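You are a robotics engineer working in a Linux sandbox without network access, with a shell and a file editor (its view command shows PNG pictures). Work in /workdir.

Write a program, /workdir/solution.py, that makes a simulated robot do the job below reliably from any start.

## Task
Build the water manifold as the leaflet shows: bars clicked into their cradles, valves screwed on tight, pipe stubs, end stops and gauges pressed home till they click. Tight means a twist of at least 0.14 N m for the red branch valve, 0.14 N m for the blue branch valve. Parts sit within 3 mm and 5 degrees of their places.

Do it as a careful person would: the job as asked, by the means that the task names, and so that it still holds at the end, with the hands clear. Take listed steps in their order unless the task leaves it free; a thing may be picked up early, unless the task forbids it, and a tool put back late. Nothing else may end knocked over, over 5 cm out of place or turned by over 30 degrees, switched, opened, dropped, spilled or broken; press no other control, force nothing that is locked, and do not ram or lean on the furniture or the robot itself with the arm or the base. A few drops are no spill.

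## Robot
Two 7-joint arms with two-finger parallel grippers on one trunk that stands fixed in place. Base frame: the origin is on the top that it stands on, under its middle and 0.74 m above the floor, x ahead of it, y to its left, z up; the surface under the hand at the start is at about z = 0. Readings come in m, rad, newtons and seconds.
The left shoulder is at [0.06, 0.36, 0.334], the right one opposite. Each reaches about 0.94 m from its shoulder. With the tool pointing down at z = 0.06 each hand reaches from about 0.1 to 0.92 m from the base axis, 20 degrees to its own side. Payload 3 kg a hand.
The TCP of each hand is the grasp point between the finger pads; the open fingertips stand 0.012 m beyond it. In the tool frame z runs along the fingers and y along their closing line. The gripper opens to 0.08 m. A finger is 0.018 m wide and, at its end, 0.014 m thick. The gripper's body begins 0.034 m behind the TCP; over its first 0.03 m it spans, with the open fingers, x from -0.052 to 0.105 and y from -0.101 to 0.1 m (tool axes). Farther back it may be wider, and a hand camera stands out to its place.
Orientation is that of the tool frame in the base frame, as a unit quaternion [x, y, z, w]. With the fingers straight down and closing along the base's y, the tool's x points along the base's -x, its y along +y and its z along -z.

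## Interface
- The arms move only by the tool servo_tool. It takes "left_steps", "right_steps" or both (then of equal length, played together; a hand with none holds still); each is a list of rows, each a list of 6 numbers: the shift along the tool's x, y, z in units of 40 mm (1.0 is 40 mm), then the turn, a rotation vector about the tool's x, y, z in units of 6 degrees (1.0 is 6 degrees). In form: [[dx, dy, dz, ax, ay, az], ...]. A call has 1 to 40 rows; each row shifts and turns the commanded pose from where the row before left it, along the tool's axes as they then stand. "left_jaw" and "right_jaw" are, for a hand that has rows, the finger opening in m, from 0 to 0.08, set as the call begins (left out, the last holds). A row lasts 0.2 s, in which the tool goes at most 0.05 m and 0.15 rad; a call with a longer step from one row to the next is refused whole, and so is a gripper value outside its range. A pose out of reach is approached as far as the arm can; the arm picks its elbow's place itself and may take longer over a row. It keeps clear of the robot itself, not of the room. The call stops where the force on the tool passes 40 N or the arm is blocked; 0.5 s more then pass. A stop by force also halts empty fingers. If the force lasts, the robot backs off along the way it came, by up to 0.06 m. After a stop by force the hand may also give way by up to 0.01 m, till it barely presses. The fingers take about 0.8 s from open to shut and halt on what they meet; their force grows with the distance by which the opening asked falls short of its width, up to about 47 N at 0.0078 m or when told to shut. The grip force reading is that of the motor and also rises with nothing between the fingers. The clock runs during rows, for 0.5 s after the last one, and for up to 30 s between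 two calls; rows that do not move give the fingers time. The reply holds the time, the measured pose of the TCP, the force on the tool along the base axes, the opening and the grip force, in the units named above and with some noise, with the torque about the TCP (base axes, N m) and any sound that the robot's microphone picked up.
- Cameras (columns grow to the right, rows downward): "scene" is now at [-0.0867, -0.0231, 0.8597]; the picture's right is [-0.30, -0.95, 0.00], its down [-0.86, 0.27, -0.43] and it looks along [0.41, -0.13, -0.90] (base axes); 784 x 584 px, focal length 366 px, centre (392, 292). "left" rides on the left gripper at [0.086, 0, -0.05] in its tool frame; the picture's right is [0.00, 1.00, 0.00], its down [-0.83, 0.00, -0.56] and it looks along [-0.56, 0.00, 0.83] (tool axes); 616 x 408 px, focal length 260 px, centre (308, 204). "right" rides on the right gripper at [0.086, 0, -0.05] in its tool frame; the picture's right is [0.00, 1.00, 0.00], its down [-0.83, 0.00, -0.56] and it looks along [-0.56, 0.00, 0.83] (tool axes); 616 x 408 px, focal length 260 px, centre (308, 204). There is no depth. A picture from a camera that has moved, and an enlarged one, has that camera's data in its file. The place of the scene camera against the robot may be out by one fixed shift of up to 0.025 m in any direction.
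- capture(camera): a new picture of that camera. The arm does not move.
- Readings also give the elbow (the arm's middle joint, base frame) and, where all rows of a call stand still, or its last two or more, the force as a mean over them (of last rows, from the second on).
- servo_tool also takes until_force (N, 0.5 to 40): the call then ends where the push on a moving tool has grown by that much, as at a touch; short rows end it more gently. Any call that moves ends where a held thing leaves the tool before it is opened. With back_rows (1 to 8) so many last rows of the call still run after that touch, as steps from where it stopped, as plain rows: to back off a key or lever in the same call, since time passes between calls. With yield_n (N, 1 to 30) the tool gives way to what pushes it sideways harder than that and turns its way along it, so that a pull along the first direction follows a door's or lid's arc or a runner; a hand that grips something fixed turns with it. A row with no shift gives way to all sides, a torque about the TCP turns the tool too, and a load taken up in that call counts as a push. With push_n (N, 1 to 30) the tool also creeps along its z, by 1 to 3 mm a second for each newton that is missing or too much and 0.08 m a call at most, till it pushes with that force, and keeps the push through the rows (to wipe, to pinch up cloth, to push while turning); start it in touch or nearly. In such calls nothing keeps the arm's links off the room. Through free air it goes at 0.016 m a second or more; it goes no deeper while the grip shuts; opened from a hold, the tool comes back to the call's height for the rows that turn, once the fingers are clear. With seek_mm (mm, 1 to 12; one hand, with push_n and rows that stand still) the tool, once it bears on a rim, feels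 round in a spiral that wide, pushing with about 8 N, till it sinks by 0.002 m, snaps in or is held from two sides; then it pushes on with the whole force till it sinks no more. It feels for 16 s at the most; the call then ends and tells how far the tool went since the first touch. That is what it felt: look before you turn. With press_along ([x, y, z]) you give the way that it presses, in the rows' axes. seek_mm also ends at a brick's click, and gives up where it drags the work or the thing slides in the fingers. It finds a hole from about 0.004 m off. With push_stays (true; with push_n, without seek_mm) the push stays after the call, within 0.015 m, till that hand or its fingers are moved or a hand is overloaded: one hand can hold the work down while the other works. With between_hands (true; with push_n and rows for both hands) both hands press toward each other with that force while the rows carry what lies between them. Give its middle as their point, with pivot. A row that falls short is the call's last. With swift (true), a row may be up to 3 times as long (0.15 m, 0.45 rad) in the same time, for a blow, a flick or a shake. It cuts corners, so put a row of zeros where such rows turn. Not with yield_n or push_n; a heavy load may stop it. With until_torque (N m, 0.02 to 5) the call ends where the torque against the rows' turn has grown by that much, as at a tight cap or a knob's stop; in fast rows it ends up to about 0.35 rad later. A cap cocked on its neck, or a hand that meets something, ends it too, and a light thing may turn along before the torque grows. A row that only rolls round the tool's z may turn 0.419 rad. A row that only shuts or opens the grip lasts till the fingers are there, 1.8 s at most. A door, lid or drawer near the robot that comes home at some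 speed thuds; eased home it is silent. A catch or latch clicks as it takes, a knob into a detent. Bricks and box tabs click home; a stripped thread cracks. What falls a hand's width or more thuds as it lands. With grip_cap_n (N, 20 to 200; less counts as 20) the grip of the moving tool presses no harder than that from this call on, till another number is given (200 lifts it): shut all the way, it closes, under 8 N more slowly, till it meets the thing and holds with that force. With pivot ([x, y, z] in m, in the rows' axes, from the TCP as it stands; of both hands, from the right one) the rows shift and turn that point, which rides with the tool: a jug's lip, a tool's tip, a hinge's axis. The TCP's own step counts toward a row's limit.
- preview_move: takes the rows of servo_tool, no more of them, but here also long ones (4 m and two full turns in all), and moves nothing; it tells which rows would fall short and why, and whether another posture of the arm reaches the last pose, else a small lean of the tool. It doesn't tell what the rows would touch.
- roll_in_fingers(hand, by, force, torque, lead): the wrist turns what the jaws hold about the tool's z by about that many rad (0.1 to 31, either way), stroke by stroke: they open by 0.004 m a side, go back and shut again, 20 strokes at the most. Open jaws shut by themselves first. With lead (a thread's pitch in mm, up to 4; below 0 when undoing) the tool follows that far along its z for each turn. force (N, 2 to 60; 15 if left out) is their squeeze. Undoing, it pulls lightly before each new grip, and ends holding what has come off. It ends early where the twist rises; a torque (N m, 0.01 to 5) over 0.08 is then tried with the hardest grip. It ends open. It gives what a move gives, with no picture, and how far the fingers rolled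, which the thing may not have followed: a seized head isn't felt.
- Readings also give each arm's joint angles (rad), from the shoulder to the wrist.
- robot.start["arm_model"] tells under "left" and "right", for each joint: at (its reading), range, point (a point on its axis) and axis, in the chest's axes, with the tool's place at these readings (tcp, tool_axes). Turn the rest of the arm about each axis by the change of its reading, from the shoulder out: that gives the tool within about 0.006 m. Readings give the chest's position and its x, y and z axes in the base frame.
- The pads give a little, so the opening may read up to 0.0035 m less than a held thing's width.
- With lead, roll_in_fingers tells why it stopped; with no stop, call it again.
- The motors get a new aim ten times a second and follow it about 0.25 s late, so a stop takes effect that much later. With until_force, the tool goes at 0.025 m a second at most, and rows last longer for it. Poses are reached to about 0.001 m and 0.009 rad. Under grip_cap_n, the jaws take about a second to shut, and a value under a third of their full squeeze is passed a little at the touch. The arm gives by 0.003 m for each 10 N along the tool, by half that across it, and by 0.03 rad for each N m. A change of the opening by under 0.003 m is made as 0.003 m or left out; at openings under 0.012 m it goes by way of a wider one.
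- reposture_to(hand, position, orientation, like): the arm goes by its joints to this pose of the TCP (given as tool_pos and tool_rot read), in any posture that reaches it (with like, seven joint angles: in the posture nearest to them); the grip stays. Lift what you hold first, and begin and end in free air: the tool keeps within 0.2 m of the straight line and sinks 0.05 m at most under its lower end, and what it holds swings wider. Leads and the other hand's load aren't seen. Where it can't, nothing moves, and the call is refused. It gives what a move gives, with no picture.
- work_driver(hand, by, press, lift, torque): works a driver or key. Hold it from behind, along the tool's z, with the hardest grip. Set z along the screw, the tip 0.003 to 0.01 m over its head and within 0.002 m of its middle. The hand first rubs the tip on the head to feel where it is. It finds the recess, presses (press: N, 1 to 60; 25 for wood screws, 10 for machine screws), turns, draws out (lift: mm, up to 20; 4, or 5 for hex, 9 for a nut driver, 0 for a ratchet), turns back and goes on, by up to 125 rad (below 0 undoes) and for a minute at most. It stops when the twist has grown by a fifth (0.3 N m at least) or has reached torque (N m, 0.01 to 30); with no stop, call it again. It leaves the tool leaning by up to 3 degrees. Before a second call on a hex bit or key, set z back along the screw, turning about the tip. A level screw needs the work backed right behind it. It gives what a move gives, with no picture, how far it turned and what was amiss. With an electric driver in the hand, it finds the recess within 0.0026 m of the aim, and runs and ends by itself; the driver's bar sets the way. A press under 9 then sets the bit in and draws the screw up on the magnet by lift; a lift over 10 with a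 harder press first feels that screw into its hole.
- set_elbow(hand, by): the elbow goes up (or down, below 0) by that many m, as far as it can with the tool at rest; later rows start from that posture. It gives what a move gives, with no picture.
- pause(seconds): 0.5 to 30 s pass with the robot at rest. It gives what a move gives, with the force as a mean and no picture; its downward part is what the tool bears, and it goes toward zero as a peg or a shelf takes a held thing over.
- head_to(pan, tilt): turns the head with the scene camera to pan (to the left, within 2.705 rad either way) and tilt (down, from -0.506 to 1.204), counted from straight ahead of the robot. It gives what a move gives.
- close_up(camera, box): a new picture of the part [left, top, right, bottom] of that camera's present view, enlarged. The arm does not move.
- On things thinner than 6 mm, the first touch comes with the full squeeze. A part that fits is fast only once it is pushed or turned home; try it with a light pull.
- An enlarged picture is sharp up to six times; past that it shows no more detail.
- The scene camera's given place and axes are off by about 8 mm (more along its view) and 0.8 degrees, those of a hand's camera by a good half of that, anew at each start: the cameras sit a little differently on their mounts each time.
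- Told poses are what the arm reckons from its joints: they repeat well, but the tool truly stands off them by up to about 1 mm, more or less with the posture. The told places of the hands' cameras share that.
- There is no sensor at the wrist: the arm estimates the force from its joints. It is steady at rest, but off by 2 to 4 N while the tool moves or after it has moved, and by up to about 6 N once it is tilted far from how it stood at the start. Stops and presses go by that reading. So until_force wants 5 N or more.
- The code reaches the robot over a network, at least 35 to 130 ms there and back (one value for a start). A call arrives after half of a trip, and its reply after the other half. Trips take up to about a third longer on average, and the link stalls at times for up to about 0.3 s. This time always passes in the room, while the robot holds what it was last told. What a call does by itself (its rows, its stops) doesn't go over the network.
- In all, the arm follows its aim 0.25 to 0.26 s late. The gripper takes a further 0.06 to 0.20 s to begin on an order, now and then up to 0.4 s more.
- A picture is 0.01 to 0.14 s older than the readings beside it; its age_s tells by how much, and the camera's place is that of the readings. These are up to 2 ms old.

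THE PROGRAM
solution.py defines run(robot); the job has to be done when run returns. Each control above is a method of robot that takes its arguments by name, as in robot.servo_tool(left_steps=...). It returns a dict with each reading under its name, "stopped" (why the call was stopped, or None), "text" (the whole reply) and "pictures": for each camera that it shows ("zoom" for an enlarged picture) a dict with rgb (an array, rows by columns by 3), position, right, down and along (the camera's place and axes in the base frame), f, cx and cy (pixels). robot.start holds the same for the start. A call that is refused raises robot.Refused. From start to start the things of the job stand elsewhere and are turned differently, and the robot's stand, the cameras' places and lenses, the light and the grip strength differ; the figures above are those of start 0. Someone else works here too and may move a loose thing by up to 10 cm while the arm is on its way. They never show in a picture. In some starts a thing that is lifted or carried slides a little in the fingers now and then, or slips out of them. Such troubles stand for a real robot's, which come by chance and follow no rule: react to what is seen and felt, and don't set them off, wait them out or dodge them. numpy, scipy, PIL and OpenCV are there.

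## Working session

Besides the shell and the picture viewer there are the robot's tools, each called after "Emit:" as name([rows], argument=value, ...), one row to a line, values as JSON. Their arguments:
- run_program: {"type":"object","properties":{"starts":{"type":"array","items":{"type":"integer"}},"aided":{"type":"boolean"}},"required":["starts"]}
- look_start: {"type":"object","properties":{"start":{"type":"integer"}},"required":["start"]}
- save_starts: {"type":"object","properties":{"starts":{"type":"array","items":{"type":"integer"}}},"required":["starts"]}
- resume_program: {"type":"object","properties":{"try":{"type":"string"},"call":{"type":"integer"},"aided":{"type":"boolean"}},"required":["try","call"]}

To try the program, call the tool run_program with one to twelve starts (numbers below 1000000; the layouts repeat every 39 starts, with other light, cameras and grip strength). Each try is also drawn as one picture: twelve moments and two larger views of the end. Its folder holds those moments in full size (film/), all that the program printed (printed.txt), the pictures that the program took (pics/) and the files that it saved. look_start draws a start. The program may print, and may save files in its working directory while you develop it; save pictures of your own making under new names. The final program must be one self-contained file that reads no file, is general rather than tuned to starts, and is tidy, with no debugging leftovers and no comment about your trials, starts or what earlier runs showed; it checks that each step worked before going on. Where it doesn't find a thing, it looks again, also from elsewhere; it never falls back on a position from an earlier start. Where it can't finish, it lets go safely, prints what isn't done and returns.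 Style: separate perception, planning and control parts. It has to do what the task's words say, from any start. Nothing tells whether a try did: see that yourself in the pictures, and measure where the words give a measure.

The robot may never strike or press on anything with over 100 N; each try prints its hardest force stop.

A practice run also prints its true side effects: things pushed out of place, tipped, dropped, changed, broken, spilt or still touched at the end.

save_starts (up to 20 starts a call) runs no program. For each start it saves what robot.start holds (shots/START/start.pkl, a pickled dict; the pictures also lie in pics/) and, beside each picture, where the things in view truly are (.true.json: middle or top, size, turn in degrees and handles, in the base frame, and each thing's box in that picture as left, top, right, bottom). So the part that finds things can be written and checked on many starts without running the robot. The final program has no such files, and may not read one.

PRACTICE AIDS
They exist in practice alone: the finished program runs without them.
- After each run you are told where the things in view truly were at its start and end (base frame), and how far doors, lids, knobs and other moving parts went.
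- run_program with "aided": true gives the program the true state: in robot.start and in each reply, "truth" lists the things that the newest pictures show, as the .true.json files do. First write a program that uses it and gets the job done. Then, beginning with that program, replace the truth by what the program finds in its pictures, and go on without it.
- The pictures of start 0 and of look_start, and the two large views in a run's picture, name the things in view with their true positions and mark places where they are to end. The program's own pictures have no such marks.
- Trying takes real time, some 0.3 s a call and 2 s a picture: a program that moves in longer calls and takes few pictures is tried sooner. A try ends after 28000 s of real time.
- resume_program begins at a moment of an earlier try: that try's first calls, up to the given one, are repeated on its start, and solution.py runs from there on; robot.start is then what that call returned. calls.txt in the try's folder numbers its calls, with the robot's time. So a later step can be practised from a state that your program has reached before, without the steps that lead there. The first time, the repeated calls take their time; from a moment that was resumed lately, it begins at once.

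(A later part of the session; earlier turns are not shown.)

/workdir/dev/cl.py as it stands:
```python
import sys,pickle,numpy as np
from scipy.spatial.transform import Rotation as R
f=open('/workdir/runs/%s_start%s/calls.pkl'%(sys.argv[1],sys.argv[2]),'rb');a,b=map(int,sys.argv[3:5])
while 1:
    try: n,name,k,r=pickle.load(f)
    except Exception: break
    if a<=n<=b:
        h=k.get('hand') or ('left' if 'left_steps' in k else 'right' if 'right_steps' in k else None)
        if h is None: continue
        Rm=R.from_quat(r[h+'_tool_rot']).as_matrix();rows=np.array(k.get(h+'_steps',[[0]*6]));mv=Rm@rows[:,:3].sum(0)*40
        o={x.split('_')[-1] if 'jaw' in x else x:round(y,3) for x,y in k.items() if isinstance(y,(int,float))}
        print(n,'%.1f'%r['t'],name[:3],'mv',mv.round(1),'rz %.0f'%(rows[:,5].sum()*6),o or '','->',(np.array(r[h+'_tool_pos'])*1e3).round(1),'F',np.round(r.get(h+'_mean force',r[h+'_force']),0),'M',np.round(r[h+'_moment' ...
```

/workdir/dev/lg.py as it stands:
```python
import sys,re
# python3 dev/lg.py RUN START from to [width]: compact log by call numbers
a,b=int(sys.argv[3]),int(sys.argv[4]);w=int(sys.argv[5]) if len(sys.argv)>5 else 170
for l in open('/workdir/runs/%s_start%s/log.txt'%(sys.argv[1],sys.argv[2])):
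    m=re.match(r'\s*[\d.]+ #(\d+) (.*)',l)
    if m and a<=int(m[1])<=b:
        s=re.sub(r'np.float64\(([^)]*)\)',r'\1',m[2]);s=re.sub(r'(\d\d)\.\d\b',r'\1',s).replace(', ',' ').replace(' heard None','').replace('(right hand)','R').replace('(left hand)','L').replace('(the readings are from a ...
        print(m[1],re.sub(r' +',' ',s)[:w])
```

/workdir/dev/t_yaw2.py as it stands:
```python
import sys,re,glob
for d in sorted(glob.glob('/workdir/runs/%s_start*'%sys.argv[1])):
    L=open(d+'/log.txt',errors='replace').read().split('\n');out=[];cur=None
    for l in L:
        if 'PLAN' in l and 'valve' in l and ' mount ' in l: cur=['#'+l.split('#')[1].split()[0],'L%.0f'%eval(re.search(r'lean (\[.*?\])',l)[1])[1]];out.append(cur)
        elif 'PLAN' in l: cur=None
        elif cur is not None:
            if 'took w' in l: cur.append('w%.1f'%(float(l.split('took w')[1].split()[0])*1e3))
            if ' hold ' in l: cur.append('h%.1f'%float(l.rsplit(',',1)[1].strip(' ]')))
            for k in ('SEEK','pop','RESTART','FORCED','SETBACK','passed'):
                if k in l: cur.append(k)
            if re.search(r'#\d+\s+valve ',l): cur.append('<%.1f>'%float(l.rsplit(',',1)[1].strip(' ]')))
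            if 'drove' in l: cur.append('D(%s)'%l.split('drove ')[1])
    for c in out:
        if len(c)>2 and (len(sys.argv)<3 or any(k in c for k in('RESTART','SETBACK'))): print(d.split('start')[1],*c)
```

```bash
cd /workdir && cat src/46_grasp.py && python3 dev/t_yaw2.py 043 | head -100
```

```text
# ======================================================================================
# Planning: ways to take hold
# ======================================================================================

# How high on a part's axis the TCP lies when it takes the part from above, and the width there.
TOP_GRIPS = {"bar": (41.5 * MM, 20 * MM), "valve": (57 * MM, 24 * MM), "short stub": (60 * MM, 16 * MM),
             "long stub": (90 * MM, 16 * MM), "end stop": (18 * MM, 24.8 * MM), "gauge": (33 * MM, 42 * MM)}
LEANS = np.array([0, 15, -15, 30, -30, 45]) * DEG
RIGHTING_LEANS = np.array([44, 39, 48, -28, -23, -31]) * DEG
TIP_GAP = 2.2 * MM  # the fingertips keep this far above what a thing rests on
WIDE_OPEN = 80 * MM


@dataclass
class Grasp:
    """A tool pose in which a hand takes a thing as it rests."""
    tool: np.ndarray
    width: float
    cost: float
    lifts: bool = True  # if not, it is only good for sliding the thing
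    slack: float = 13 * MM  # how much wider than the thing the fingers open
    hold: np.ndarray = None  # the thing's pose in the tool's frame, once the pads have squared it

    @property
    def opening(self):
        return min(self.width + self.slack, WIDE_OPEN)


def standing(thing):
    return bool(thing.axis[2] > 0.9)


def lean_of(tools):
    return np.arccos(np.clip(-tools[..., 2, 2], -1, 1))


def finger_reach(lean):
    """How far the fingertips of a leaning hand stand below its TCP, and beside it."""
    c, s = np.cos(lean), abs(np.sin(lean))
    return 12 * MM * c + 9 * MM * s, 12 * MM * s + 9 * MM * c


def grasp_at(place, floor, yaw, lean, width, cost):
    """A grasp with the hand leant toward the yaw (which lifts its camera) and its fingertips above a floor."""
    height = max(place[2], floor + finger_reach(lean)[0] + TIP_GAP)
    return Grasp(frame(pointing_down(yaw) @ rot(EY, lean), (*place[:2], height)), width, cost)


def grasps_from_above(thing, floor):
    """Grasps of the upper end of a thing that stands on either end."""
    height, width = TOP_GRIPS[thing.kind]
    leans, cost, front, askew = LEANS, 0.0, 0.0, np.zeros(len(ALL_ROUND))
    if thing.kind == "valve":  # it only sits true if held by its flats
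        flats = NECK_FLATS if standing(thing) else FOOT_FLATS
        front = heading(thing.pose[:3, 0]) + flats / 2 - np.pi / 2
        askew = 4 * (np.cos(2 * np.pi * ALL_ROUND / flats) < 0.5)
    if thing.kind == "bar":
        floor, cost = floor + BAR_TOP - 0.5 * MM, 3.0
    elif not standing(thing):
        height, width = 5 * MM, 30 * MM if thing.kind == "valve" else 24.8 * MM
        leans = np.r_[LEANS, 50 * DEG, 58 * DEG]
    return [grasp_at(carry(thing.pose, height * EZ), floor, front + yaw, lean, width, cost + extra + 5 * abs(lean))
            for lean in leans for yaw, extra in zip(ALL_ROUND, askew)]


def grasps_across(thing, floor, place, width, direction, cost):
    """Grasps whose fingers close square to a direction."""
    return [grasp_at(carry(thing.pose, place), floor, heading(direction) + turn, lean, width, cost + 5 * abs(lean))
            for turn in (0, np.pi) for lean in LEANS]


def righting_grasps(thing, floor):
    """Grasps of a lying thing's top end, leant so that a quarter turn of the hand stands it up."""
    height, width = TOP_GRIPS[thing.kind]
    found = []
    for lean in RIGHTING_LEANS:
        beside = finger_reach(lean)[1]
        along = {"bar": BAR_TOP + 2 * MM + beside, "valve": 45.8 * MM + beside, "end stop": 22 * MM}.get(thing.kind, height)
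        found.append(grasp_at(carry(thing.pose, along * EZ), floor, heading(thing.axis) + np.pi * (lean < 0), lean,
                              width, 4 * abs(lean - (44 if lean > 0 else -28) * DEG) + (lean < 0)))
    return found


def bar_grasps(bar, floor):
    found = grasps_from_above(bar, floor) if standing(bar) else righting_grasps(bar, floor)
    for x in np.array([0, 20, -20, 40, -40, 55, -55, 80, -80, 103, -103]) * MM:
        from_stud = abs((x + STUD_PITCH / 2) % STUD_PITCH - STUD_PITCH / 2)
        width = STUD_TOP if from_stud < 12 * MM and not standing(bar) else BAR_TOP
        place = (x, 0, 18 * MM if standing(bar) else width / 2)
        if standing(bar) or not 5 * MM < from_stud < 22 * MM:
            for grasp in grasps_across(bar, floor, place, width, bar.pose[:3, 0], min(abs(x) / 0.028, 2.5) ** 2):
                grasp.lifts = abs(x) < 0.06
                found.append(grasp)
    return found


def lying_grasps(thing, floor):
    height, width = TOP_GRIPS[thing.kind]
    length = thing.shape.corners[:, 2].max()
    found = righting_grasps(thing, floor)
    place = (0, 0, height if thing.kind in ("valve", "gauge") else length / 2)
    found += grasps_across(thing, floor, place, width, thing.axis, 1)
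    if thing.kind == "valve":
        found += grasps_across(thing, floor, (0, 0, 1.5 * MM), 31 * MM, thing.axis, 2)
        if abs(thing.pose[2, 0]) < 0.3:
            found += grasps_across(thing, floor, (5.6 * MM, 0, 28 * MM), 37 * MM, thing.axis, 1)
    sideways = np.cross(thing.axis, EZ)
    for aside in (0, 4 * MM, -4 * MM) if length < 72 * MM else ():
        place = length / 2 * EZ + aside * sideways @ thing.pose[:3, :3]
        found += grasps_across(thing, floor, place, length, sideways, 1.5 + 200 * abs(aside))
    return found


def cramped_grasps(grasp, floor):
    """A grasp leant and turned a little, with the fingers less wide open, for where there's hardly any room."""
    for lean, turn in itertools.product(np.array([0, 7, -7]) * DEG, np.array([0, 10, -10]) * DEG):
        tool = spin(EZ, turn, grasp.tool[:3, 3]) @ grasp.tool @ spin(EY, lean)
        rise = floor + TIP_GAP + finger_reach(lean_of(tool))[0] - tool[2, 3]
        yield replace(grasp, tool=raised(tool, max(rise, 0)), slack=9 * MM, cost=grasp.cost + 1 + 4 * abs(turn))


def grasps(thing, cramped=False):
    """All the ways to take a thing, whatever stands round it."""
    ways = bar_grasps if thing.kind == "bar" else grasps_from_above if abs(thing.axis[2]) > 0.8 else lying_grasps
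    floor = thing.points[:, 2].min()
    found = ways(thing, floor)
    if cramped:
        found = [variant for grasp in found for variant in cramped_grasps(grasp, floor)]
    for grasp in found:
        hold = inverse(grasp.tool) @ thing.pose
        axis = hold[:3, 2]
        grasp.hold = turn_onto(axis, axis * (EY if abs(axis[1]) > 0.7 else 1 - EY)) @ hold
        grasp.cost += 12 * abs(axis[1]) * thing.racked
    return found
42 #573 L0 SETBACK
42 #650 L0 w22.8 h0.1 h0.8 <0.9> D(1 True 3.06) <-0.4>
42 #850 L0 w22.8 h-1.9 h-0.2 <-3.0> FORCED RESTART <11.6> D(1 True 3.06) <13.2> D(-1 False 0.0) <-164.9> RESTART <0.7> D(1 True 3.06) <-0.0>
42 #1282 L0 w23.0 h-1.3 h-0.8 <-2.8> D(1 True 3.06) <-2.7>
42 #1453 L0 w23.0 h-4.1 h-1.9 <-6.1> RESTART <0.5> D(1 True 3.06) <0.7>
42 #1662 L15 w22.8 h-2.0 h0.2 <-1.9> FORCED RESTART <11.4> RESTART <0.4> D(1 True 3.06) <1.4>
42 #1912 L0 w22.8 h-1.3 h-2.2 <-3.2> RESTART <0.4> D(1 True 3.06) <0.3>
43 #369 L0 w22.8 SETBACK
43 #438 L0 w22.8 h1.0 h-2.9 <-1.7> D(1 True 3.06) <-1.8>
43 #689 L0 w22.8 h-2.1 h-0.3 <-3.9> FORCED RESTART <11.6> D(1 True 3.06) <-1.0>
43 #1213 L15 w22.8 h0.7 h0.5 <1.1> D(1 True 3.06) <1.0>
43 #1417 L15 SETBACK
43 #1474 L15 w22.8 h1.1 h0.1 <1.3> D(1 True 3.06) <1.6>
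43 #1675 L0 w22.8 SETBACK
43 #1760 L0 w22.8 h-3.1 h-0.1 <-3.1> RESTART <1.9> D(1 True 3.11) <-13.4> D(-1 False 0.0) <-12.4> FORCED RESTART <-11.7> RESTART <1.4> D(1 True 3.06) <-13.5> D(-1 False 0.0) <-12.6> RESTART <1.3> D(1 True 3.11) <-14.1>
49 #286 L0 w23.0 h1.0 h0.3 <0.6> D(1 True 3.06) <1.7>
49 #480 L0 w23.0 h0.3 h-0.1 SEEK <-0.9> FORCED RESTART <-12.6> D(1 True 3.06) <-11.7> D(-1 False 0.0) <-171.7> RESTART <0.6> D(1 True 3.06) <0.4>
49 #944 L0 w23.0 h-0.5 h-0.1 <-1.1> D(1 True 3.06) <-2.2>
49 #1081 L0 w23.0 h2.0 h3.7 pop <5.7> RESTART <0.7> D(1 True 3.06) <0.6>
49 #1278 L0 w23.0 h-3.8 h-3.3 <-6.8> FORCED RESTART <-12.6> RESTART <0.1> D(1 True 3.06) <0.6>
49 #1513 L0 w23.0 h1.0 h4.0 SEEK <4.6> RESTART <0.1> D(1 True 3.06) <1.1>
54 #291 L0 w22.8 h1.2 h-0.0 <1.0> D(1 True 3.06) <1.6>
54 #452 L0 w22.8 h-1.9 h0.1 <-2.8> FORCED RESTART <12.0> D(1 True 3.06) <13.2> D(-1 False 0.0) <-147.9> RESTART <0.3> D(1 True 3.06) <-0.1>
54 #936 L0 w22.8 h-1.5 h-0.1 <-2.6> D(1 True 3.06) <-2.2>
54 #1067 L15 w22.8 h0.3 h-1.0 SEEK <-0.6> D(1 True 3.06) <-0.2>
54 #1264 L0 w22.8 h-0.5 h2.2 SEEK <2.0> FORCED RESTART <11.1> RESTART <0.6> D(1 True 3.06) <1.1>
54 #1491 L0 SETBACK
54 #1523 L0 w22.8 h-1.1 h-1.6 <-2.8> D(1 True 3.06) <-2.6>
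56 #264 L0 w22.7 h-1.9 h-0.0 <-2.8> D(1 True 3.06) <-1.6>
56 #435 L0 w22.7 h1.0 h1.0 <1.5> FORCED RESTART <11.2> D(1 True 3.06) <11.4> D(-1 False 0.0) <-168.3> RESTART passed <0.3> D(1 True 3.06) <0.1>
56 #857 L0 w22.7 h-1.3 h0.0 <-1.4> D(1 True 3.06) <-2.7>
56 #1021 L15 w22.7 SETBACK
56 #1085 L0 w22.7 h1.7 h-6.9 SEEK <-4.7> RESTART <0.3> D(1 True 3.06) <0.1>
56 #1310 L0 w22.7 h-0.7 h-0.8 passed <-1.1> FORCED RESTART <-11.6> RESTART <0.5> D(1 True 3.06) <-0.0>
56 #1544 L0 w22.7 h-0.1 h6.7 SEEK <6.7> RESTART <0.7> D(1 True 3.06) <1.1>
57 #334 L0 w22.7 h0.8 h0.0 SEEK <1.5> D(1 True 3.06) <0.8>
57 #512 L0 w22.7 h-1.8 h0.5 <-2.0> FORCED RESTART <-12.1> D(1 True 3.06) <-12.3> D(-1 False 0.0) <-173.0> RESTART <0.1> D(1 True 3.06) <0.5>
57 #949 L0 w22.9 h1.2 h0.4 SEEK <1.0> D(1 True 3.06) <0.6>
57 #1090 L0 w24.5 h21.9 SETBACK h0.2
57 #1149 L0 w22.9 h0.1 h4.7 SEEK <4.4> D(1 True 3.06) <4.6> D(-1 False 0.0) <-133.8> FORCED RESTART <-11.9> RESTART <0.2> D(1 True 3.06) <-0.0>
57 #1604 L0 w23.8 h-1.5 h-3.9 <-5.5> RESTART <0.8> D(1 True 3.06) <1.1>
57 #1815 L0 w22.9 h-1.7 h5.7 SEEK <3.7> D(1 True 3.06) <3.3>
59 #329 L0 w22.7 h-0.2 h1.2 <0.6> D(1 True 3.06) <-0.4>
59 #502 L0 w22.7 h1.0 h0.4 pop SEEK <2.3> FORCED RESTART <-12.5> D(1 True 3.06) <-13.5> D(-1 False 0.0) <147.6> RESTART <0.6> D(1 True 3.06) <0.4>
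59 #946 L0 w22.7 h0.4 h0.1 <-0.3> D(1 True 3.06) <0.5>
59 #1111 L15 w22.7 h-0.9 h0.2 <-1.1> D(1 True 3.06) <-1.3>
59 #1318 L0 w24.0 h10.4 h1.7 <5.4> FORCED RESTART <-13.1> RESTART <0.2> D(1 True 3.06) <-1.1>
59 #1558 L0 w24.0 h-0.6 h-0.8 <-1.0> D(1 True 3.06) <-0.1>
60 #301 L0 w23.0 h-0.9 h7.7 SEEK <6.3> RESTART <1.6> D(1 True 3.06) <0.8>
60 #484 L0 w23.0 h-0.6 h-0.0 SEEK <0.3> FORCED RESTART <-11.5> D(1 True 3.06) <-12.9> D(-1 False 0.0) <-172.9> RESTART <0.8> D(1 True 3.06) <-10.9> D(-1 False 0.0) <-170.4> RESTART <-0.3> D(1 True 3.06) <-14.1>
60 #1189 L0 w23.0 h1.3 h-0.3 SEEK <2.1> D(1 True 3.06) <0.8>
60 #1334 L15 w23.0 h-1.4 h0.2 <-0.6> FORCED RESTART <11.3> RESTART <0.9> D(1 True 3.06) <0.2>
60 #1557 L0 w23.8 h-6.1 h2.0 SEEK <-4.1> RESTART <0.4> D(1 True 3.06) <-0.1>
60 #1758 L0 w23.0 h-1.4 h-7.5 SEEK <-9.0> RESTART <0.5> D(1 True 3.06) <0.5>
61 #421 L0 w22.9 h1.2 h0.2 pop passed SEEK <-1.8> D(1 True 3.06) <-13.2> D(-1 False 0.0) <-173.1> FORCED RESTART <12.1> D(1 True 3.06) <12.3> D(-1 False 0.0) <-166.6> RESTART <0.6> D(1 True 3.06) <1.6>
61 #1095 L0 w22.9 h-0.8 h3.8 SEEK <2.8> D(1 True 3.06) <2.7>
61 #1283 L0 w22.9 h0.9 h-5.2 SEEK <-4.5> RESTART <0.4> D(1 True 3.06) <-14.5> D(-1 False 0.0) <146.4> FORCED RESTART <11.7> RESTART <0.6> D(1 True 3.06) <-0.6>
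61 #1705 L0 w22.9 h2.1 h-0.1 <2.7> D(1 True 3.06) <2.6>
61 #1887 L0 w22.9 h-1.5 h-3.2 SEEK <-4.3> RESTART <0.7> D(1 True 3.06) <0.5>
61 #2084 L0 w24.4 h-14.0 h-4.0 SEEK <-3.5> RESTART <0.5> D(1 True 3.06) <0.9>
62 #320 L15 w22.8 h0.9 h-0.1 <0.1> D(1 True 3.06) <0.6>
62 #521 L0 w22.8 h-1.1 h0.1 <-2.1> FORCED RESTART <11.2> D(1 True 3.06) <11.9> D(-1 False 0.0) <-156.3> RESTART <-8.2> RESTART <0.5> D(1 True 3.06) <-2.0>
62 #1031 L0 w22.8 h-1.8 h-0.3 SEEK <-2.7> D(1 True 3.06) <-2.9>
62 #1165 L15 w22.8 h1.9 h1.0 <2.0> D(1 True 3.06) <2.0>
62 #1337 L0 w22.8 h-1.2 h-0.1 SEEK <-2.4> FORCED RESTART <11.2> RESTART <0.3> D(1 True 3.06) <2.2>
62 #1580 L0 w24.5 h-10.7 h-4.8 <-16.1> RESTART <0.8> D(1 True 3.06) <-0.1>
63 #263 L0 w22.8 h0.8 h0.2 <0.9> D(1 True 3.06) <2.2>
63 #458 L0 w22.8 h-1.0 h0.5 <-1.1> FORCED RESTART <-11.5> D(1 True 3.06) <-11.6> D(-1 False 0.0) <-171.1> RESTART <0.7> D(1 True 3.06) <0.8>
63 #924 L0 w22.8 h-0.7 h-0.3 <-1.4> D(1 True 3.06) <-2.3>
63 #1095 L0 w22.8 h-0.0 h-5.2 SEEK <-4.5> RESTART <0.2> D(1 True 3.06) <0.3>
63 #1314 L0 w22.8 h2.7 h0.7 SEEK <4.2> FORCED RESTART <-11.4> RESTART <0.5> D(1 True 3.06) <-1.1>
63 #1559 L15 w22.8 h-2.4 h1.7 <-0.2> D(1 True 3.06) <-0.0>
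68 #310 L0 w22.9 h1.2 h0.2 pop <1.2> D(1 True 3.06) <1.4>
68 #511 L0 w22.9 h-1.6 h1.0 SEEK <-1.0> FORCED RESTART <-12.6> D(1 True 3.06) <-13.0> D(-1 False 0.0) <-172.4> RESTART <0.3> D(1 True 3.06) <0.4>
68 #978 L0 w22.9 h-0.8 h-0.3 <-1.3> D(1 True 3.06) <-2.9>
68 #1146 L0 w22.9 h-5.6 h-0.7 SEEK <-6.5> RESTART <0.2> D(1 True 3.06) <-16.0> D(-1 False 0.0) <-14.8> FORCED RESTART <11.6> RESTART <2.2> D(1 True 3.06) <-3.3>
68 #1598 L0 w22.9 h-2.8 h-4.5 <-7.5> RESTART <0.4> D(1 True 3.06) <0.9>
68 #1782 L0 w22.9 h2.3 h2.3 SEEK <4.7> RESTART <0.5> D(1 True 3.06) <0.6>
```

```bash
cd /workdir && cat src/48_plan.py
```

```text
# ======================================================================================
# Planning: the leaflet's steps, and the moves that take a part to its place
# ======================================================================================

# How far each part's lower end lies under the rim of what it goes on, when it is home.
DEPTHS = {"bar": 15.5 * MM, "valve": STUD_TOP - BAR_TOP, "short stub": 20 * MM, "long stub": 20 * MM,
          "end stop": 19.5 * MM, "gauge": 19.5 * MM}
PICK_LIFT = 0.07
# Where a bar may be pressed, the best first: on a stud or between two.
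BAR_SPOTS = [(x * MM, y * MM, BAR_TOP if x % 80 else STUD_TOP) for x, y in
             ((0, 0), (40, 8), (40, -8), (-40, 8), (-40, -8), (80, 0), (-80, 0))]


@dataclass(eq=False)
class Place:
    """Where a part belongs, on which other place, and how far that step has got."""
    part: Thing
    base: "Place" = None
    clicks: int = 0  # the count of clicks at which the part is home
    turns: float = 0.0  # how far it has been screwed
    tight: bool = False
    done: bool = False

    @property
    def bar(self):
        return self.base.bar if self.base else self.part

    @property
    def goals(self):
        """The poses that are as good as the part's own."""
        turns = {"bar": (0, np.pi), "valve": (0,)}.get(self.part.kind, ALL_ROUND)
        return self.part.pose @ spin(EZ, np.array(turns))


def leaflet_steps(board):
    """The places in the leaflet's order; the long stubs go at opposite ends of the two rows."""
    places = []

    def add(kind, colour, pose, base):
        places.append(Place(Thing(kind, colour, pose), base))
        return places[-1]
    for colour, x in reversed(ROWS.items()):
        bar = add("bar", colour, board.pose @ shift(x, 0, CRADLE_FLOOR) @ spin(EZ, np.pi / 2), None)
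        for k in (-1, 0, 1):
            valve = add("valve", colour, bar.part.pose @ shift(k * STUD_PITCH, 0, BAR_TOP) @ spin(EZ, np.pi / 2), bar)
            kind = "long stub" if k == (1 if colour == RED else -1) else "short stub"
            stub = add(kind, colour, valve.part.pose @ shift(z=VALVE_TOP - DEPTHS[kind]), valve)
            cap = ("gauge", WHITE) if kind == "long stub" else ("end stop", BRASS)
            add(*cap, stub.part.pose @ shift(z=LENGTHS[kind] - DEPTHS[cap[0]]), stub)
    return sorted(places, key=lambda p: list(DEPTHS).index(p.part.kind))


@dataclass
class Move:
    """One hand takes a thing and leaves it in a new pose; `way` is "mount", "carry" or "slide"."""
    thing: Thing
    grasp: Grasp
    pick: Station
    drop: Station
    way: str

    def __post_init__(self):
        self.hand = self.pick.hand
        self.target = self.drop.tool @ self.grasp.hold
        self.cost = self.grasp.cost + self.pick.cost + self.drop.cost


def unreadiness(pose):
    """How many quarter turns it takes to stand a thing up."""
    return int(pose[2, 2] < 0.8) + int(pose[2, 2] < -0.8)


def difference(thing, a, b):
    """How unlike two poses of a thing are; 1 stands for about 8 cm or 80 degrees."""
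    angle = np.arccos(np.clip(a[:3, 2] @ b[:3, 2], -1, 1)) if thing.kind in ROUND else gap(a, b)[1]
    return 12 * np.linalg.norm(carry(a, thing.shape.middle) - carry(b, thing.shape.middle)) + 0.7 * angle


def varied(moves, count=3):
    """The best few of some moves that differ in where or how they leave a thing, and don't leave it as it is."""
    found = []
    for move in sorted(moves, key=lambda m: m.cost):
        if len(found) < count and difference(move.thing, move.target, move.thing.pose) > 0.5 and all(
                difference(move.thing, move.target, m.target) > 1 for m in found):
            found.append(move)
    return found


def rested(thing, grasp, righted):
    """The tool pose that sets a thing down on the origin, turned toward upright or as it was; None if none does."""
    thing = Thing(thing.kind, thing.colour, grasp.tool @ grasp.hold)
    if not righted:
        turn = turn_onto(thing.pose[:3, :3] @ at_rest(thing.kind, thing.pose, 0)[2, :3], EZ)
    elif thing.axis[2] < -0.8:
        turn = spin(grasp.tool[:3, 1], np.copysign(80 * DEG, -grasp.tool[2, 0]))
    else:
        turn = turn_onto(thing.axis, EZ)
    closing = (turn @ grasp.tool)[:3, 1]
    if abs(closing[2]) > 0.1:
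        if righted:
            return None
        turn = turn_onto(closing, closing * (1 - EZ)) @ turn  # the thing rolls into its rest by itself
    turn = spin(EZ, -heading((turn @ grasp.tool)[:3, 1])) @ turn
    tool, bottom = turn @ grasp.tool, carry(turn, thing.points)[:, 2].min()
    fall = max(bottom + TIP_GAP - carry(tool, Load(grasp.opening).shape.corners)[:, 2].min(), 0)
    stands = thing.kind != "end stop" and not unreadiness(turn @ thing.pose)
    if fall > (1 if stands else 6) * MM or lean_of(tool) > 70 * DEG:
        return None
    return shift(*-carry(turn, thing.middle)[:2], fall - bottom) @ tool


class Workspace:
    """What one hand can do with one thing among the others."""

    def __init__(self, planner, hand, thing, others, cramped=False):
        self.planner, self.hand, self.thing, self.others, self.cramped = planner, hand, thing, others, cramped
        self.room = planner.room(hand, others)

    def picks(self):
        """The grasps that the hand can get to, with their stations, the best first."""
        room, found = self.planner.room(self.hand, self.others + [self.thing]), []
        ways = sorted(grasps(self.thing, self.cramped), key=lambda g: g.width)
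        for opening, group in itertools.groupby(ways, lambda g: g.opening):
            group = list(group)
            found += zip(group, self.planner.stations(room, [g.tool for g in group], opening, PICK_LIFT))
        return sorted((p for p in found if p[1]), key=lambda p: p[0].cost + p[1].cost)

    def moves(self, options, lift, way):
        """Moves for a list of options, each a grasp, its station, the tool pose to end in, and a cost."""
        found = []
        for opening in {option[0].opening for option in options}:
            group = [option for option in options if option[0].opening == opening]
            drops = self.planner.stations(self.room, [option[2] for option in group], opening, lift)
            for (grasp, pick, _, cost), drop in zip(group, drops):
                if drop:
                    drop.cost += cost
                    found.append(Move(self.thing, grasp, pick, drop, way))
        return found

    def mountings(self, place, most_lean):
        picks = [(grasp, pick) for grasp, pick in self.picks if grasp.lifts]
        if self.thing.kind in ROUND:  # of the grasps that hold it alike, the best will do
            holds = [tuple(grasp.hold[:3, 2:].round(3).ravel()) for grasp, _ in picks]
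            picks = [picks[k] for k, hold in enumerate(holds) if holds.index(hold) == k]
        options = [(grasp, pick, tool, 5 * lean_of(tool)) for grasp, pick in picks for tool in place.goals @ inverse(grasp.hold)
                   if lean_of(tool) < most_lean and abs(tool[2, 1]) < 0.1]
        batches = (self.moves(options[k:k + 72], DEPTHS[self.thing.kind] + 0.03, "mount") for k in range(0, 288, 72))
        return sorted(next(filter(None, batches), []), key=lambda m: m.cost)[:2]

    def spots(self, fitters, count=8):
        """Open places in easy reach of this arm and of one that goes on from there, with their costs."""
        def stretch(arm):
            return ((np.linalg.norm(grid - arm.foot[:2], axis=1) - 0.45) / 0.2) ** 2
        scene = self.planner.scene
        grid = np.stack(np.meshgrid(*(np.arange(a, b, 0.02) for a, b in zip(*scene.bench))), -1).reshape(-1, 2)
        grid = grid[within(grid, scene.bench, 0.09) & (grid[:, 0] > 0.17)]
        free = KDTree(self.room.points[:, :2]).query(grid)[0]
        cost = 4 * np.exp(-(free - 0.04) / 0.04) + np.linalg.norm(grid - self.thing.middle[:2], axis=1)
        cost += stretch(self.room.arm) + np.min([stretch(arm) for arm in fitters or [self.room.arm]], axis=0)
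        cost[free < 0.04] = np.inf
        found = []
        while len(found) < count and np.isfinite(cost.min()):
            found.append((np.r_[grid[cost.argmin()], 0], cost.min()))
            cost[np.linalg.norm(grid - found[-1][0][:2], axis=1) < 0.09] = np.inf
        if self.thing.kind == "bar" and fitters:
            found += [(carry(scene.board.pose, (0, y, BOARD_TOP)), 2.0) for y in (0, 0.04, -0.04)]
        return found

    def set_downs(self, righted, fitters):
        rests = [(grasp, pick, rested(self.thing, grasp, righted)) for grasp, pick in self.picks if grasp.lifts]
        rests = [(*r, 15 * max(lean_of(r[2]) - 56 * DEG, 0)) for r in rests if r[2] is not None]
        options, spots = [], self.spots(fitters) if rests else []
        for grasp, pick, rest, steep in sorted(rests, key=lambda r: r[0].cost + r[1].cost + r[3])[:4]:
            points = Load(grasp.opening, self.thing, grasp.hold).points
            for (spot, cost), yaw in itertools.product(spots, ALL_ROUND[::2]):
                tool = shift(*spot) @ spin(EZ, yaw) @ rest
                placed = carry(tool, points)
                free = self.room.nearest(placed[placed[:, 2] > spot[2] * 2.2], 0.06).min()
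                if free > 0.012 and within(placed, self.room.bench, 0.04).all():
                    options.append((grasp, pick, tool, steep + cost + 2 * np.exp(-(free - 0.012) / 0.015)))
        return varied(self.moves(options, 0.05, "carry"))

    def slides(self):
        """Moves that pull the thing along the bench into the open."""
        options, arm = [], self.room.arm
        for grasp, pick in self.picks[:2]:
            load = Load(grasp.width, self.thing, grasp.hold)
            steps = np.array([(d * flat(a), turn) for d in (0.05, 0.1, 0.16) for a in ALL_ROUND[::2]
                              for turn in (0, 0.5, -0.5)], dtype=object)
            offsets, turns = np.stack(steps[:, 0]), steps[:, 1].astype(float)
            q, ok = np.tile(pick.low, (len(steps), 1)), np.ones(len(steps), bool)
            least = min(self.room.nearest(self.thing.points).min() - 1 * MM, 6 * MM)
            for share in np.linspace(0, 1, 13)[1:]:
                tools = frame(p=share * offsets) @ spin(EZ, share * turns, grasp.tool[:3, 3]) @ grasp.tool
                q, reached = arm.follow(q, tools)
                points = carry(tools, load.points)
                free = self.room.nearest(points).min(1)
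                ok &= reached & (arm.margin(q) > 0.02) & (self.room.link_clearance(q, load) > 0) & (free > least)
                ok &= (self.room.hand_clearance(tools, load)[0] > 2 * MM) & within(points, self.room.bench, 0.02).all(1)
            options += [(grasp, pick, tool, 4 * np.exp(-room / 0.015)) for tool, room in zip(tools[ok], free[ok])]
        return varied(self.moves(options, 0.05, "slide"), 4)

    def passable(self, move):
        """Whether the thing can be taken from the one station to the other."""
        load = Load(move.grasp.width, move.thing, move.grasp.hold)
        return move.way == "slide" or Router(self.room, load, move.pick.posture, move.drop.posture).route() is not None


class Planner:
    """Chooses the next move from what is known of the room."""

    def __init__(self, arms, scene, posture_of):
        self.arms, self.scene, self.posture_of = arms, scene, posture_of
        self.shunned = []  # stations that did not work out

    def room(self, hand, things):
        return Room(self.arms[hand], things, self.arms[other(hand)].balls(PARKS), self.scene.bench)

    def stations(self, room, tools, opening, lift):
        """Stations for some tool poses; those near ones that did not work out cost more, and in the end drop out."""
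        def marked(station):
            gaps = [gap(station.tool, bad.tool) for bad in self.shunned if bad.hand == station.hand]
            failures = sum(distance < 0.03 and angle < 0.5 for distance, angle in gaps)
            return replace(station, cost=station.cost + 3 * failures) if failures < 4 else None
        found = stations(room, np.array(tools).reshape(-1, 4, 4), Load(opening), lift, self.posture_of(room.arm.hand))
        return [station and marked(station) for station in found]

    def over(self, point, others, opening, tilt=np.eye(4), lift=0.05):
        """For each hand, its stations all round a point: straight down at it, or tilted from there."""
        tools = frame(pointing_down(ALL_ROUND), point) @ tilt
        return {hand: list(filter(None, self.stations(self.room(hand, others), tools, opening, lift))) for hand in HANDS}

    def pressing_station(self, part):
        """A station where the tips of the shut fingers bear on a mounted part; None if there is none."""
        spots, best = BAR_SPOTS if part.kind == "bar" else [part.shape.corners[:, 2].max() * EZ], None
        for spot, lean in itertools.product(spots, np.array([0, 20, 40, 50]) * DEG):
            extra = 50 * abs(spot[0]) + 3 * lean
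            if best is None or extra < best.cost:
                on_tips = spin(EY, lean) @ shift(9 * MM * (lean > 0), 0, -12 * MM)
                found = self.over(carry(part.pose, spot), without(self.scene.things, part), 0.0, on_tips)
                best = cheapest([best] + [replace(s, cost=s.cost + extra) for s in itertools.chain(*found.values())])
        return best

    def free_roll(self, station, opening):
        """How far a hand can roll back and on at a station, by its last joint alone."""
        room, load = self.room(station.hand, self.scene.things), Load(opening)
        arm, rolls = room.arm, np.arange(-60, 61) * 5 * DEG
        q = station.low + np.outer(rolls, np.eye(7)[6] * (arm.axes[6] @ arm.tool[:3, 2]))
        clear = (q[:, 6] > arm.low[6] + 0.15) & (q[:, 6] < arm.high[6] - 0.15)
        clear[clear] = room.link_clearance(q[clear], load) > 0
        clear[clear] = np.isfinite(crowding(room, station.tool @ spin(EZ, rolls[clear]), load, station.lift))
        back, on = (np.argmin(np.r_[side, False]) for side in (clear[59::-1], clear[61:]))
        return rolls[60 - back], rolls[60 + on]

    def turning_station(self, point, opening):
        """A station over a point where a hand has room to roll, with that room; None if there is none."""
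        for lift in (0.05, 0.025):
            found = self.over(point, self.scene.things, opening, lift=lift).values()
            options = [(s, *self.free_roll(s, opening)) for own in found for s in sorted(own, key=lambda s: s.cost)[:9:2]]
            options = [(station, back, on) for station, back, on in options if on - back > 79 * DEG]
            if options:
                return min(options, key=lambda o: o[0].cost + 10 / (o[2] - o[1]))
        return None

    def fitters(self, place, others):
        """The arms that can work at a place."""
        point = carry(place.part.pose, TOP_GRIPS[place.part.kind][0] * EZ)
        found = [self.over(point, others, 0.04, spin(EY, lean * DEG)) for lean in (0, 30)]
        return [self.arms[hand] for hand in HANDS if max(len(f[hand]) for f in found) > 3]

    def plan(self, thing, place, others, spare, patience=None, cramped=False):
        """The first move of a thing's way to its place, with up to `spare` moves that only shift it.

        Without a place, the thing is just put out of the way.
        """
        spaces = {hand: Workspace(self, hand, thing, others, cramped) for hand in HANDS}
        patience = patience or itertools.repeat(True, 24)

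        def leads_on(move, left):
            rest = at_rest(thing.kind, move.target, max(carry(move.target, thing.shape.corners)[:, 2].min(), 0))
            return next(patience, False) and self.plan(Thing(thing.kind, thing.colour, rest), place, others, left, patience)

        def first(moves_of, left=None):
            for move in sorted((m for space in spaces.values() for m in moves_of(space)), key=lambda m: m.cost):
                if spaces[move.hand].passable(move) and (left is None or not place or leads_on(move, left)):
                    return move
            return None
        heavy = thing.kind in ("bar", "valve")
        move = place and first(lambda space: space.mountings(place, (31 if heavy else 63) * DEG))
        if move or (standing(thing) and not spare):
            return move
        fitters = self.fitters(place, others) if place else []
        if not standing(thing) and thing.kind not in LENGTHS:
            move = first(lambda space: space.set_downs(True, fitters), spare)
        if not move and place and thing.kind == "bar":
            move = first(lambda space: space.mountings(place, 63 * DEG))
        if not move and spare:
            move = first(lambda space: space.set_downs(False, fitters), spare - 1) or first(Workspace.slides, spare - 1)
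        return move

    def parts_for(self, place):
        """The loose parts that fit a place: first any that lie on the board, then the handiest."""
        def order(part):
            return not self.scene.on_board(part), unreadiness(part.pose), np.linalg.norm(part.middle - place.part.middle)
        return sorted((t for t in self.scene.loose if (t.kind, t.colour) == (place.part.kind, place.part.colour)), key=order)

    def next_move(self, place):
        """A move for the handiest part of the right kind, else one that clears a neighbour away."""
        parts = self.parts_for(place)
        neighbours = [t for t in self.scene.loose if t.kind != "rack" and not t.racked and t not in parts and any(
            np.linalg.norm(t.middle - part.middle) < 0.06 + part.shape.radius + t.shape.radius for part in parts)]
        strays = list(filter(self.scene.on_board, parts))
        tries = [(t, place, spare) for group in (strays, parts[len(strays):]) for spare in (0, 1, 2) for t in group]
        return self.first_of(tries + [(t, None, 1) for t in parts + neighbours])

    def first_of(self, tries):
        """The first move that any of some tries (thing, place, spare moves) leads to; cramped grasps come last."""
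        moves = (self.plan(thing, place, without(self.scene.things, thing), spare, cramped=cramped)
                 for cramped in (False, True) for thing, place, spare in tries)
        return next(filter(None, moves), None)

    def hemmed_in(self, places):
        """The loose parts by the board that the manifold will keep the hands from, once it has grown."""
        board, order = self.scene.board, list(DEPTHS)
        for thing in [t for t in self.scene.loose if t.kind in ("valve", "end stop", "gauge")]:
            if board.shape.distance(carry(inverse(board.pose), thing.points)).min() < 0.09:
                built = self.scene.fixed + [p.part for p in places if order.index(p.part.kind) <= order.index(thing.kind)]
                if not any(g.cost + s.cost < 8 for hand in HANDS for g, s in Workspace(self, hand, thing, built).picks):
                    yield thing
```

```bash
cd /workdir && python3 dev/lg.py 043 43 330 440 200; echo ......; python3 dev/lg.py 043 43 880 1220 200 | head -90
```

```text
348  update new [('blue valve' [313 -0.4 14] 0.0)] gone []
348  STRAYS 0s [] missing {}
348 PLAN blue valve 5s right carry blue valve [313 -0.4 14] w 24 lean [39 51] to [238 -44 60] cost 6.0
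353  approach ([-0.0 0.5 -0.0] [0.1 -0.0 -0.1])
358  took w 0.0243 46
363  hold 0.63 [-1.5 1.0 0.9] [8.6 2.6 7.3]
365  servo stopped in row 3 R: touch pos [238 -42 60] F [-1.3 -1.2 1.9] w 0.0243
369 PLAN blue valve 2s right mount blue valve [240 -48 29] w 24 lean [0.0 0.0] to [362 170 105] cost 2.3
374  approach ([-1.0 0.1 0.0] [0.0 0.0 -2.6])
379  took w 0.0228 46
380  repos stopped R: the held thing left the tool pos [267 3.3 136] F [-0.8 0.6 -1.4] w 0.0
380 SETBACK right the right arm was stopped: stopped R: the held thing left the tool; the commanded pose is now the measured one w 0.0
381 LOOK_OVER [267 3.3 136]
409  STRAYS 2s [] missing {('valve' 4): 1}
409 PLAN blue valve 5s right carry blue valve [452 -235 14] w 24 lean [44 46] to [524 -326 60] cost 5.0
421  approach ([-0.1 -0.3 -0.1] [0.0 -0.0 -0.0])
426  took w 0.0243 47
426 REFUSED reposture_to it found no way there; nothing moved
432  hold 0.53 [-1.1 0.7 2.2] [6.8 3.2 6.4]
434  servo stopped in row 3 R: touch pos [526 -326 62] F [0.5 0.8 -1.1] w 0.0243
438 PLAN blue valve 1s right mount blue valve [519 -328 29] w 24 lean [0.0 0.0] to [362 170 105] cost 2.4
......
913  STRAYS 3s [] missing {('valve' 4): 1}
913 PLAN blue valve 0s NONE
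913 LOOK_EVERYWHERE {('valve' 4): 1}
972  STRAYS 3s [] missing {('valve' 4): 1}
972 PLAN blue valve 0s NONE
972 LOOK_EVERYWHERE {('valve' 4): 1}
1033  STRAYS 3s [] missing {('valve' 4): 1}
1033 PLAN blue valve 0s NONE
1033 PLAN blue valve 0s NONE
1033 LOOK_EVERYWHERE {('valve' 4): 1}
1093  STRAYS 3s [] missing {('valve' 4): 1}
1093 PLAN blue valve 0s NONE
1093 LOOK_EVERYWHERE {('valve' 4): 1}
1152  STRAYS 3s [] missing {('valve' 4): 1}
1152 PLAN blue valve 0s NONE
1152 LOOK_EVERYWHERE {('valve' 4): 1}
1213  STRAYS 3s [] missing {('valve' 4): 1}
1213 PLAN blue valve 0s NONE
1213 PLAN red valve 2s left mount red valve [302 515 29] w 24 lean [15 15] to [267 170 105] cost 6.0
```

```bash
cd /workdir && ls runs/043_start43 | head -30; cat runs/043_start43/printed.txt | tail -5; grep -a -n "heard" runs/043_start43/log.txt | grep -av "heard None" | head -20; python3 dev/cl.py 043 43 378 385
```

```text
calls.pkl
calls.txt
dump.pkl
film
film.png
log.txt
o0124_hold.jpg
o0134_hold.jpg
o0158_hold.jpg
o0168_hold.jpg
o0190_hold.jpg
o0199_hold.jpg
o0203_hold.jpg
o0234_hold.jpg
o0257_stray.jpg
o0257_upd.jpg
o0270_hold.jpg
o0279_hold.jpg
o0283_hold.jpg
o0329_upd.jpg
o0348_stray.jpg
o0348_upd.jpg
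o0363_hold.jpg
o0409_stray.jpg
o0432_hold.jpg
o0454_hold.jpg
o0458_hold.jpg
o0578_upd.jpg
o0604_stray.jpg
o0610_upd.jpg
CRASH RuntimeError('dev guard')
Not done: blue valve, blue short stub, red long stub, end stop, end stop, end stop, end stop, gauge, gauge
20: 313.1 #214     servo None heard snap pos [361.7, 250.6, 38.0] F [4.0, -2.2, -5.3] w 0.0281
27: 357.2 #237     repos stopped (left hand): the held thing left the tool heard thud pos [388.7, 813.7, 229.7] F [2.7, -1.3, -0.9] w 0.0
44: 484.0 #322     servo None heard snap pos [267.6, 250.0, 72.9] F [-1.6, -0.7, 17.4] w 0.0
89: 895.8 #585     repos stopped (right hand): the held thing left the tool heard thud pos [519.4, -314.9, 250.7] F [-0.9, -0.9, -0.9] w 0.0
92: 898.0 #586     repos None heard thud pos [556.3, -304.6, 280.0] F [0.5, 0.2, -0.5] w 0.0
203:2337.8 #1687     repos stopped (left hand): the held thing left the tool heard thud pos [407.4, 687.3, 192.1] F [1.6, -0.2, -0.5] w 0.0
262:3352.8 #2462     servo None heard snap pos [361.7, 250.4, 146.3] F [-1.7, -1.9, 10.3] w 0.016
275:3424.5 #2511     servo None heard snap pos [267.5, 169.5, 146.4] F [-0.3, 1.9, 20.3] w 0.0156
285:3470.1 #2547     servo  row 3 (left hand): it sank and bears again, or is held from two sides heard snap pos [267.4, 250.4, 145.8] F [0.8, -1.5, 0.5] w 0.016
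298:3526.0 #2588     servo None heard snap pos [362.0, 169.9, 176.3] F [-0.2, 0.5, 16.3] w 0.016
378 579.0 ser mv [0. 0. 0.] rz 0 {'jaw': 0.0} -> [235.4 -47.5  57.1] F [1. 1. 0.] M [-0.15  0.05 -0.12] w22.8  
379 580.8 ser mv [ 0.1 -0.1 70. ] rz 0  -> [235.5 -47.4 127.6] F [-0.  1. -2.] M [-0.14  0.04 -0.18] w22.8  
380 583.0 rep mv [0. 0. 0.] rz 0  -> [267.3   3.3 136.6] F [-1.  1. -1.] M [-0.05 -0.11 -0.11] w0.0  STOP
381 584.4 ser mv [ 0. -0. 40.] rz 0  -> [267.4   2.3 176.2] F [-1. -1. -2.] M [ 0.03 -0.1  -0.06] w0.0  
382 585.7 rep mv [0. 0. 0.] rz 0  -> [267.7   2.4 216.4] F [ 0. -1. -0.] M [-0.02 -0.07 -0.07] w0.0  
383 587.7 rep mv [0. 0. 0.] rz 0  -> [ 433.9 -203.5  318.6] F [0. 1. 0.] M [-0.05  0.06 -0.12] w0.0  
384 589.5 rep mv [0. 0. 0.] rz 0  -> [ 409.6 -450.8  417.8] F [-0.  0. -1.] M [-0.15 -0.06 -0.13] w0.0  
385 591.4 rep mv [0. 0. 0.] rz 0  -> [ 238.  -585.   503.2] F [-2.  2. -1.] M [-0.2  -0.22 -0.07] w0.0  
```

```bash
cd /workdir && python3 dev/lg.py 043 43 570 920 200 | head -60; ls runs/043_start43 | tail -20
```

```text
571  valve 0.00 [0.4 0.2 1.0] [0.0 0.0 -1.8]
571  screwed True 3.06
571 PLAN blue valve 31s right carry blue valve [184 90 14] w 37 lean [0.0 0.0] to [519 -326 14] cost 5.3
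578  update new [('blue valve' [263 -11 29] 1.0)] gone []
578  approach ([0.2 -0.1 0.0] [0.0 0.0 1.0])
583  took w 0.0369 46
585  repos stopped R: the held thing left the tool heard thud pos [519 -314 250] F [-0.9 -0.9 -0.9] w 0.0
585 SETBACK right the right arm was stopped: stopped R: the held thing left the tool; the commanded pose is now the measured one w 0.0
585 LOOK_OVER [519 -314 250]
586  repos None heard thud pos [556 -304 280] F [0.5 0.2 -0.5] w 0.0
604  STRAYS 0s [] missing {('valve' 4): 1}
604 PLAN blue valve 2s right mount blue valve [263 -11 29] w 24 lean [0.0 0.0] to [362 250 105] cost 2.3
610  update new [('blue short stub' [387 -139 40] 1.0) ('blue long stub' [384 -79 55] 1.0)] gone [('blue valve' [263 -10 29]) ('blue long stub' [387 -139 55]) ('blue short stub' [384 -79 40])]
610  approach None
610 LOOK_OVER [263 -10 29]
629  update new [('blue long stub' [388 -139 55] 1.0) ('blue short stub' [385 -79 40] 1.0)] gone [('blue short stub' [388 -139 40]) ('blue long stub' [385 -79 55])]
629  STRAYS 2s [] missing {('valve' 4): 2}
629 PLAN blue valve 0s NONE
629 LOOK_EVERYWHERE {('valve' 4): 2}
689  STRAYS 3s [] missing {('valve' 4): 1}
689 PLAN blue valve 2s right mount blue valve [267 -9.9 29] w 24 lean [0.0 0.0] to [362 250 105] cost 2.3
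695  approach ([-1.4 0.4 0.0] [0.0 0.0 -1.9])
700  took w 0.0228 47
707  hold 0.73 [-1.3 0.2 0.2] [-0.0 -0.1 -2.1]
707  aim part-nominal [0.1 -0.3 -0.0] tool [361 250 105]
711  hold 0.76 [-0.1 0.1 0.1] [-0.0 -0.1 -0.3]
711  aim part-nominal [0.0 -0.2 0.0] tool [361 250 105]
719  on: above 5.8 F [0.7 -0.9 8.2]
726  release at home+ [0.5 0.7 5.8] [-0.1 -0.3 0.2]
728  turning ('right' [-260 45] 2.0)
728 SCREW blue valve [362 250 48]
738  valve 0.00 [0.3 0.2 6.9] [0.0 0.0 -3.9]
738  FORCED 2
738  RESTART
764  valve 0.00 [0.4 0.5 6.5] [0.0 0.0 11]
843  drove 1 True 3.06
851  valve 0.00 [-0.0 0.2 0.9] [0.0 0.0 -1.0]
851  screwed True 3.06
851 PLAN blue valve 0s NONE
851 LOOK_EVERYWHERE {('valve' 4): 1}
913  STRAYS 3s [] missing {('valve' 4): 1}
913 PLAN blue valve 0s NONE
913 LOOK_EVERYWHERE {('valve' 4): 1}
o1708_stray.jpg
o1708_upd.jpg
o1739_stray.jpg
o1739_upd.jpg
o1754_hold.jpg
o1778_hold.jpg
o1782_hold.jpg
o2440_hold.jpg
o2444_hold.jpg
o2490_hold.jpg
o2494_hold.jpg
o2534_hold.jpg
o2538_hold.jpg
o2565_hold.jpg
o2569_hold.jpg
pics
printed.txt
scene.pkl
scene_last.pkl
solution.py
```

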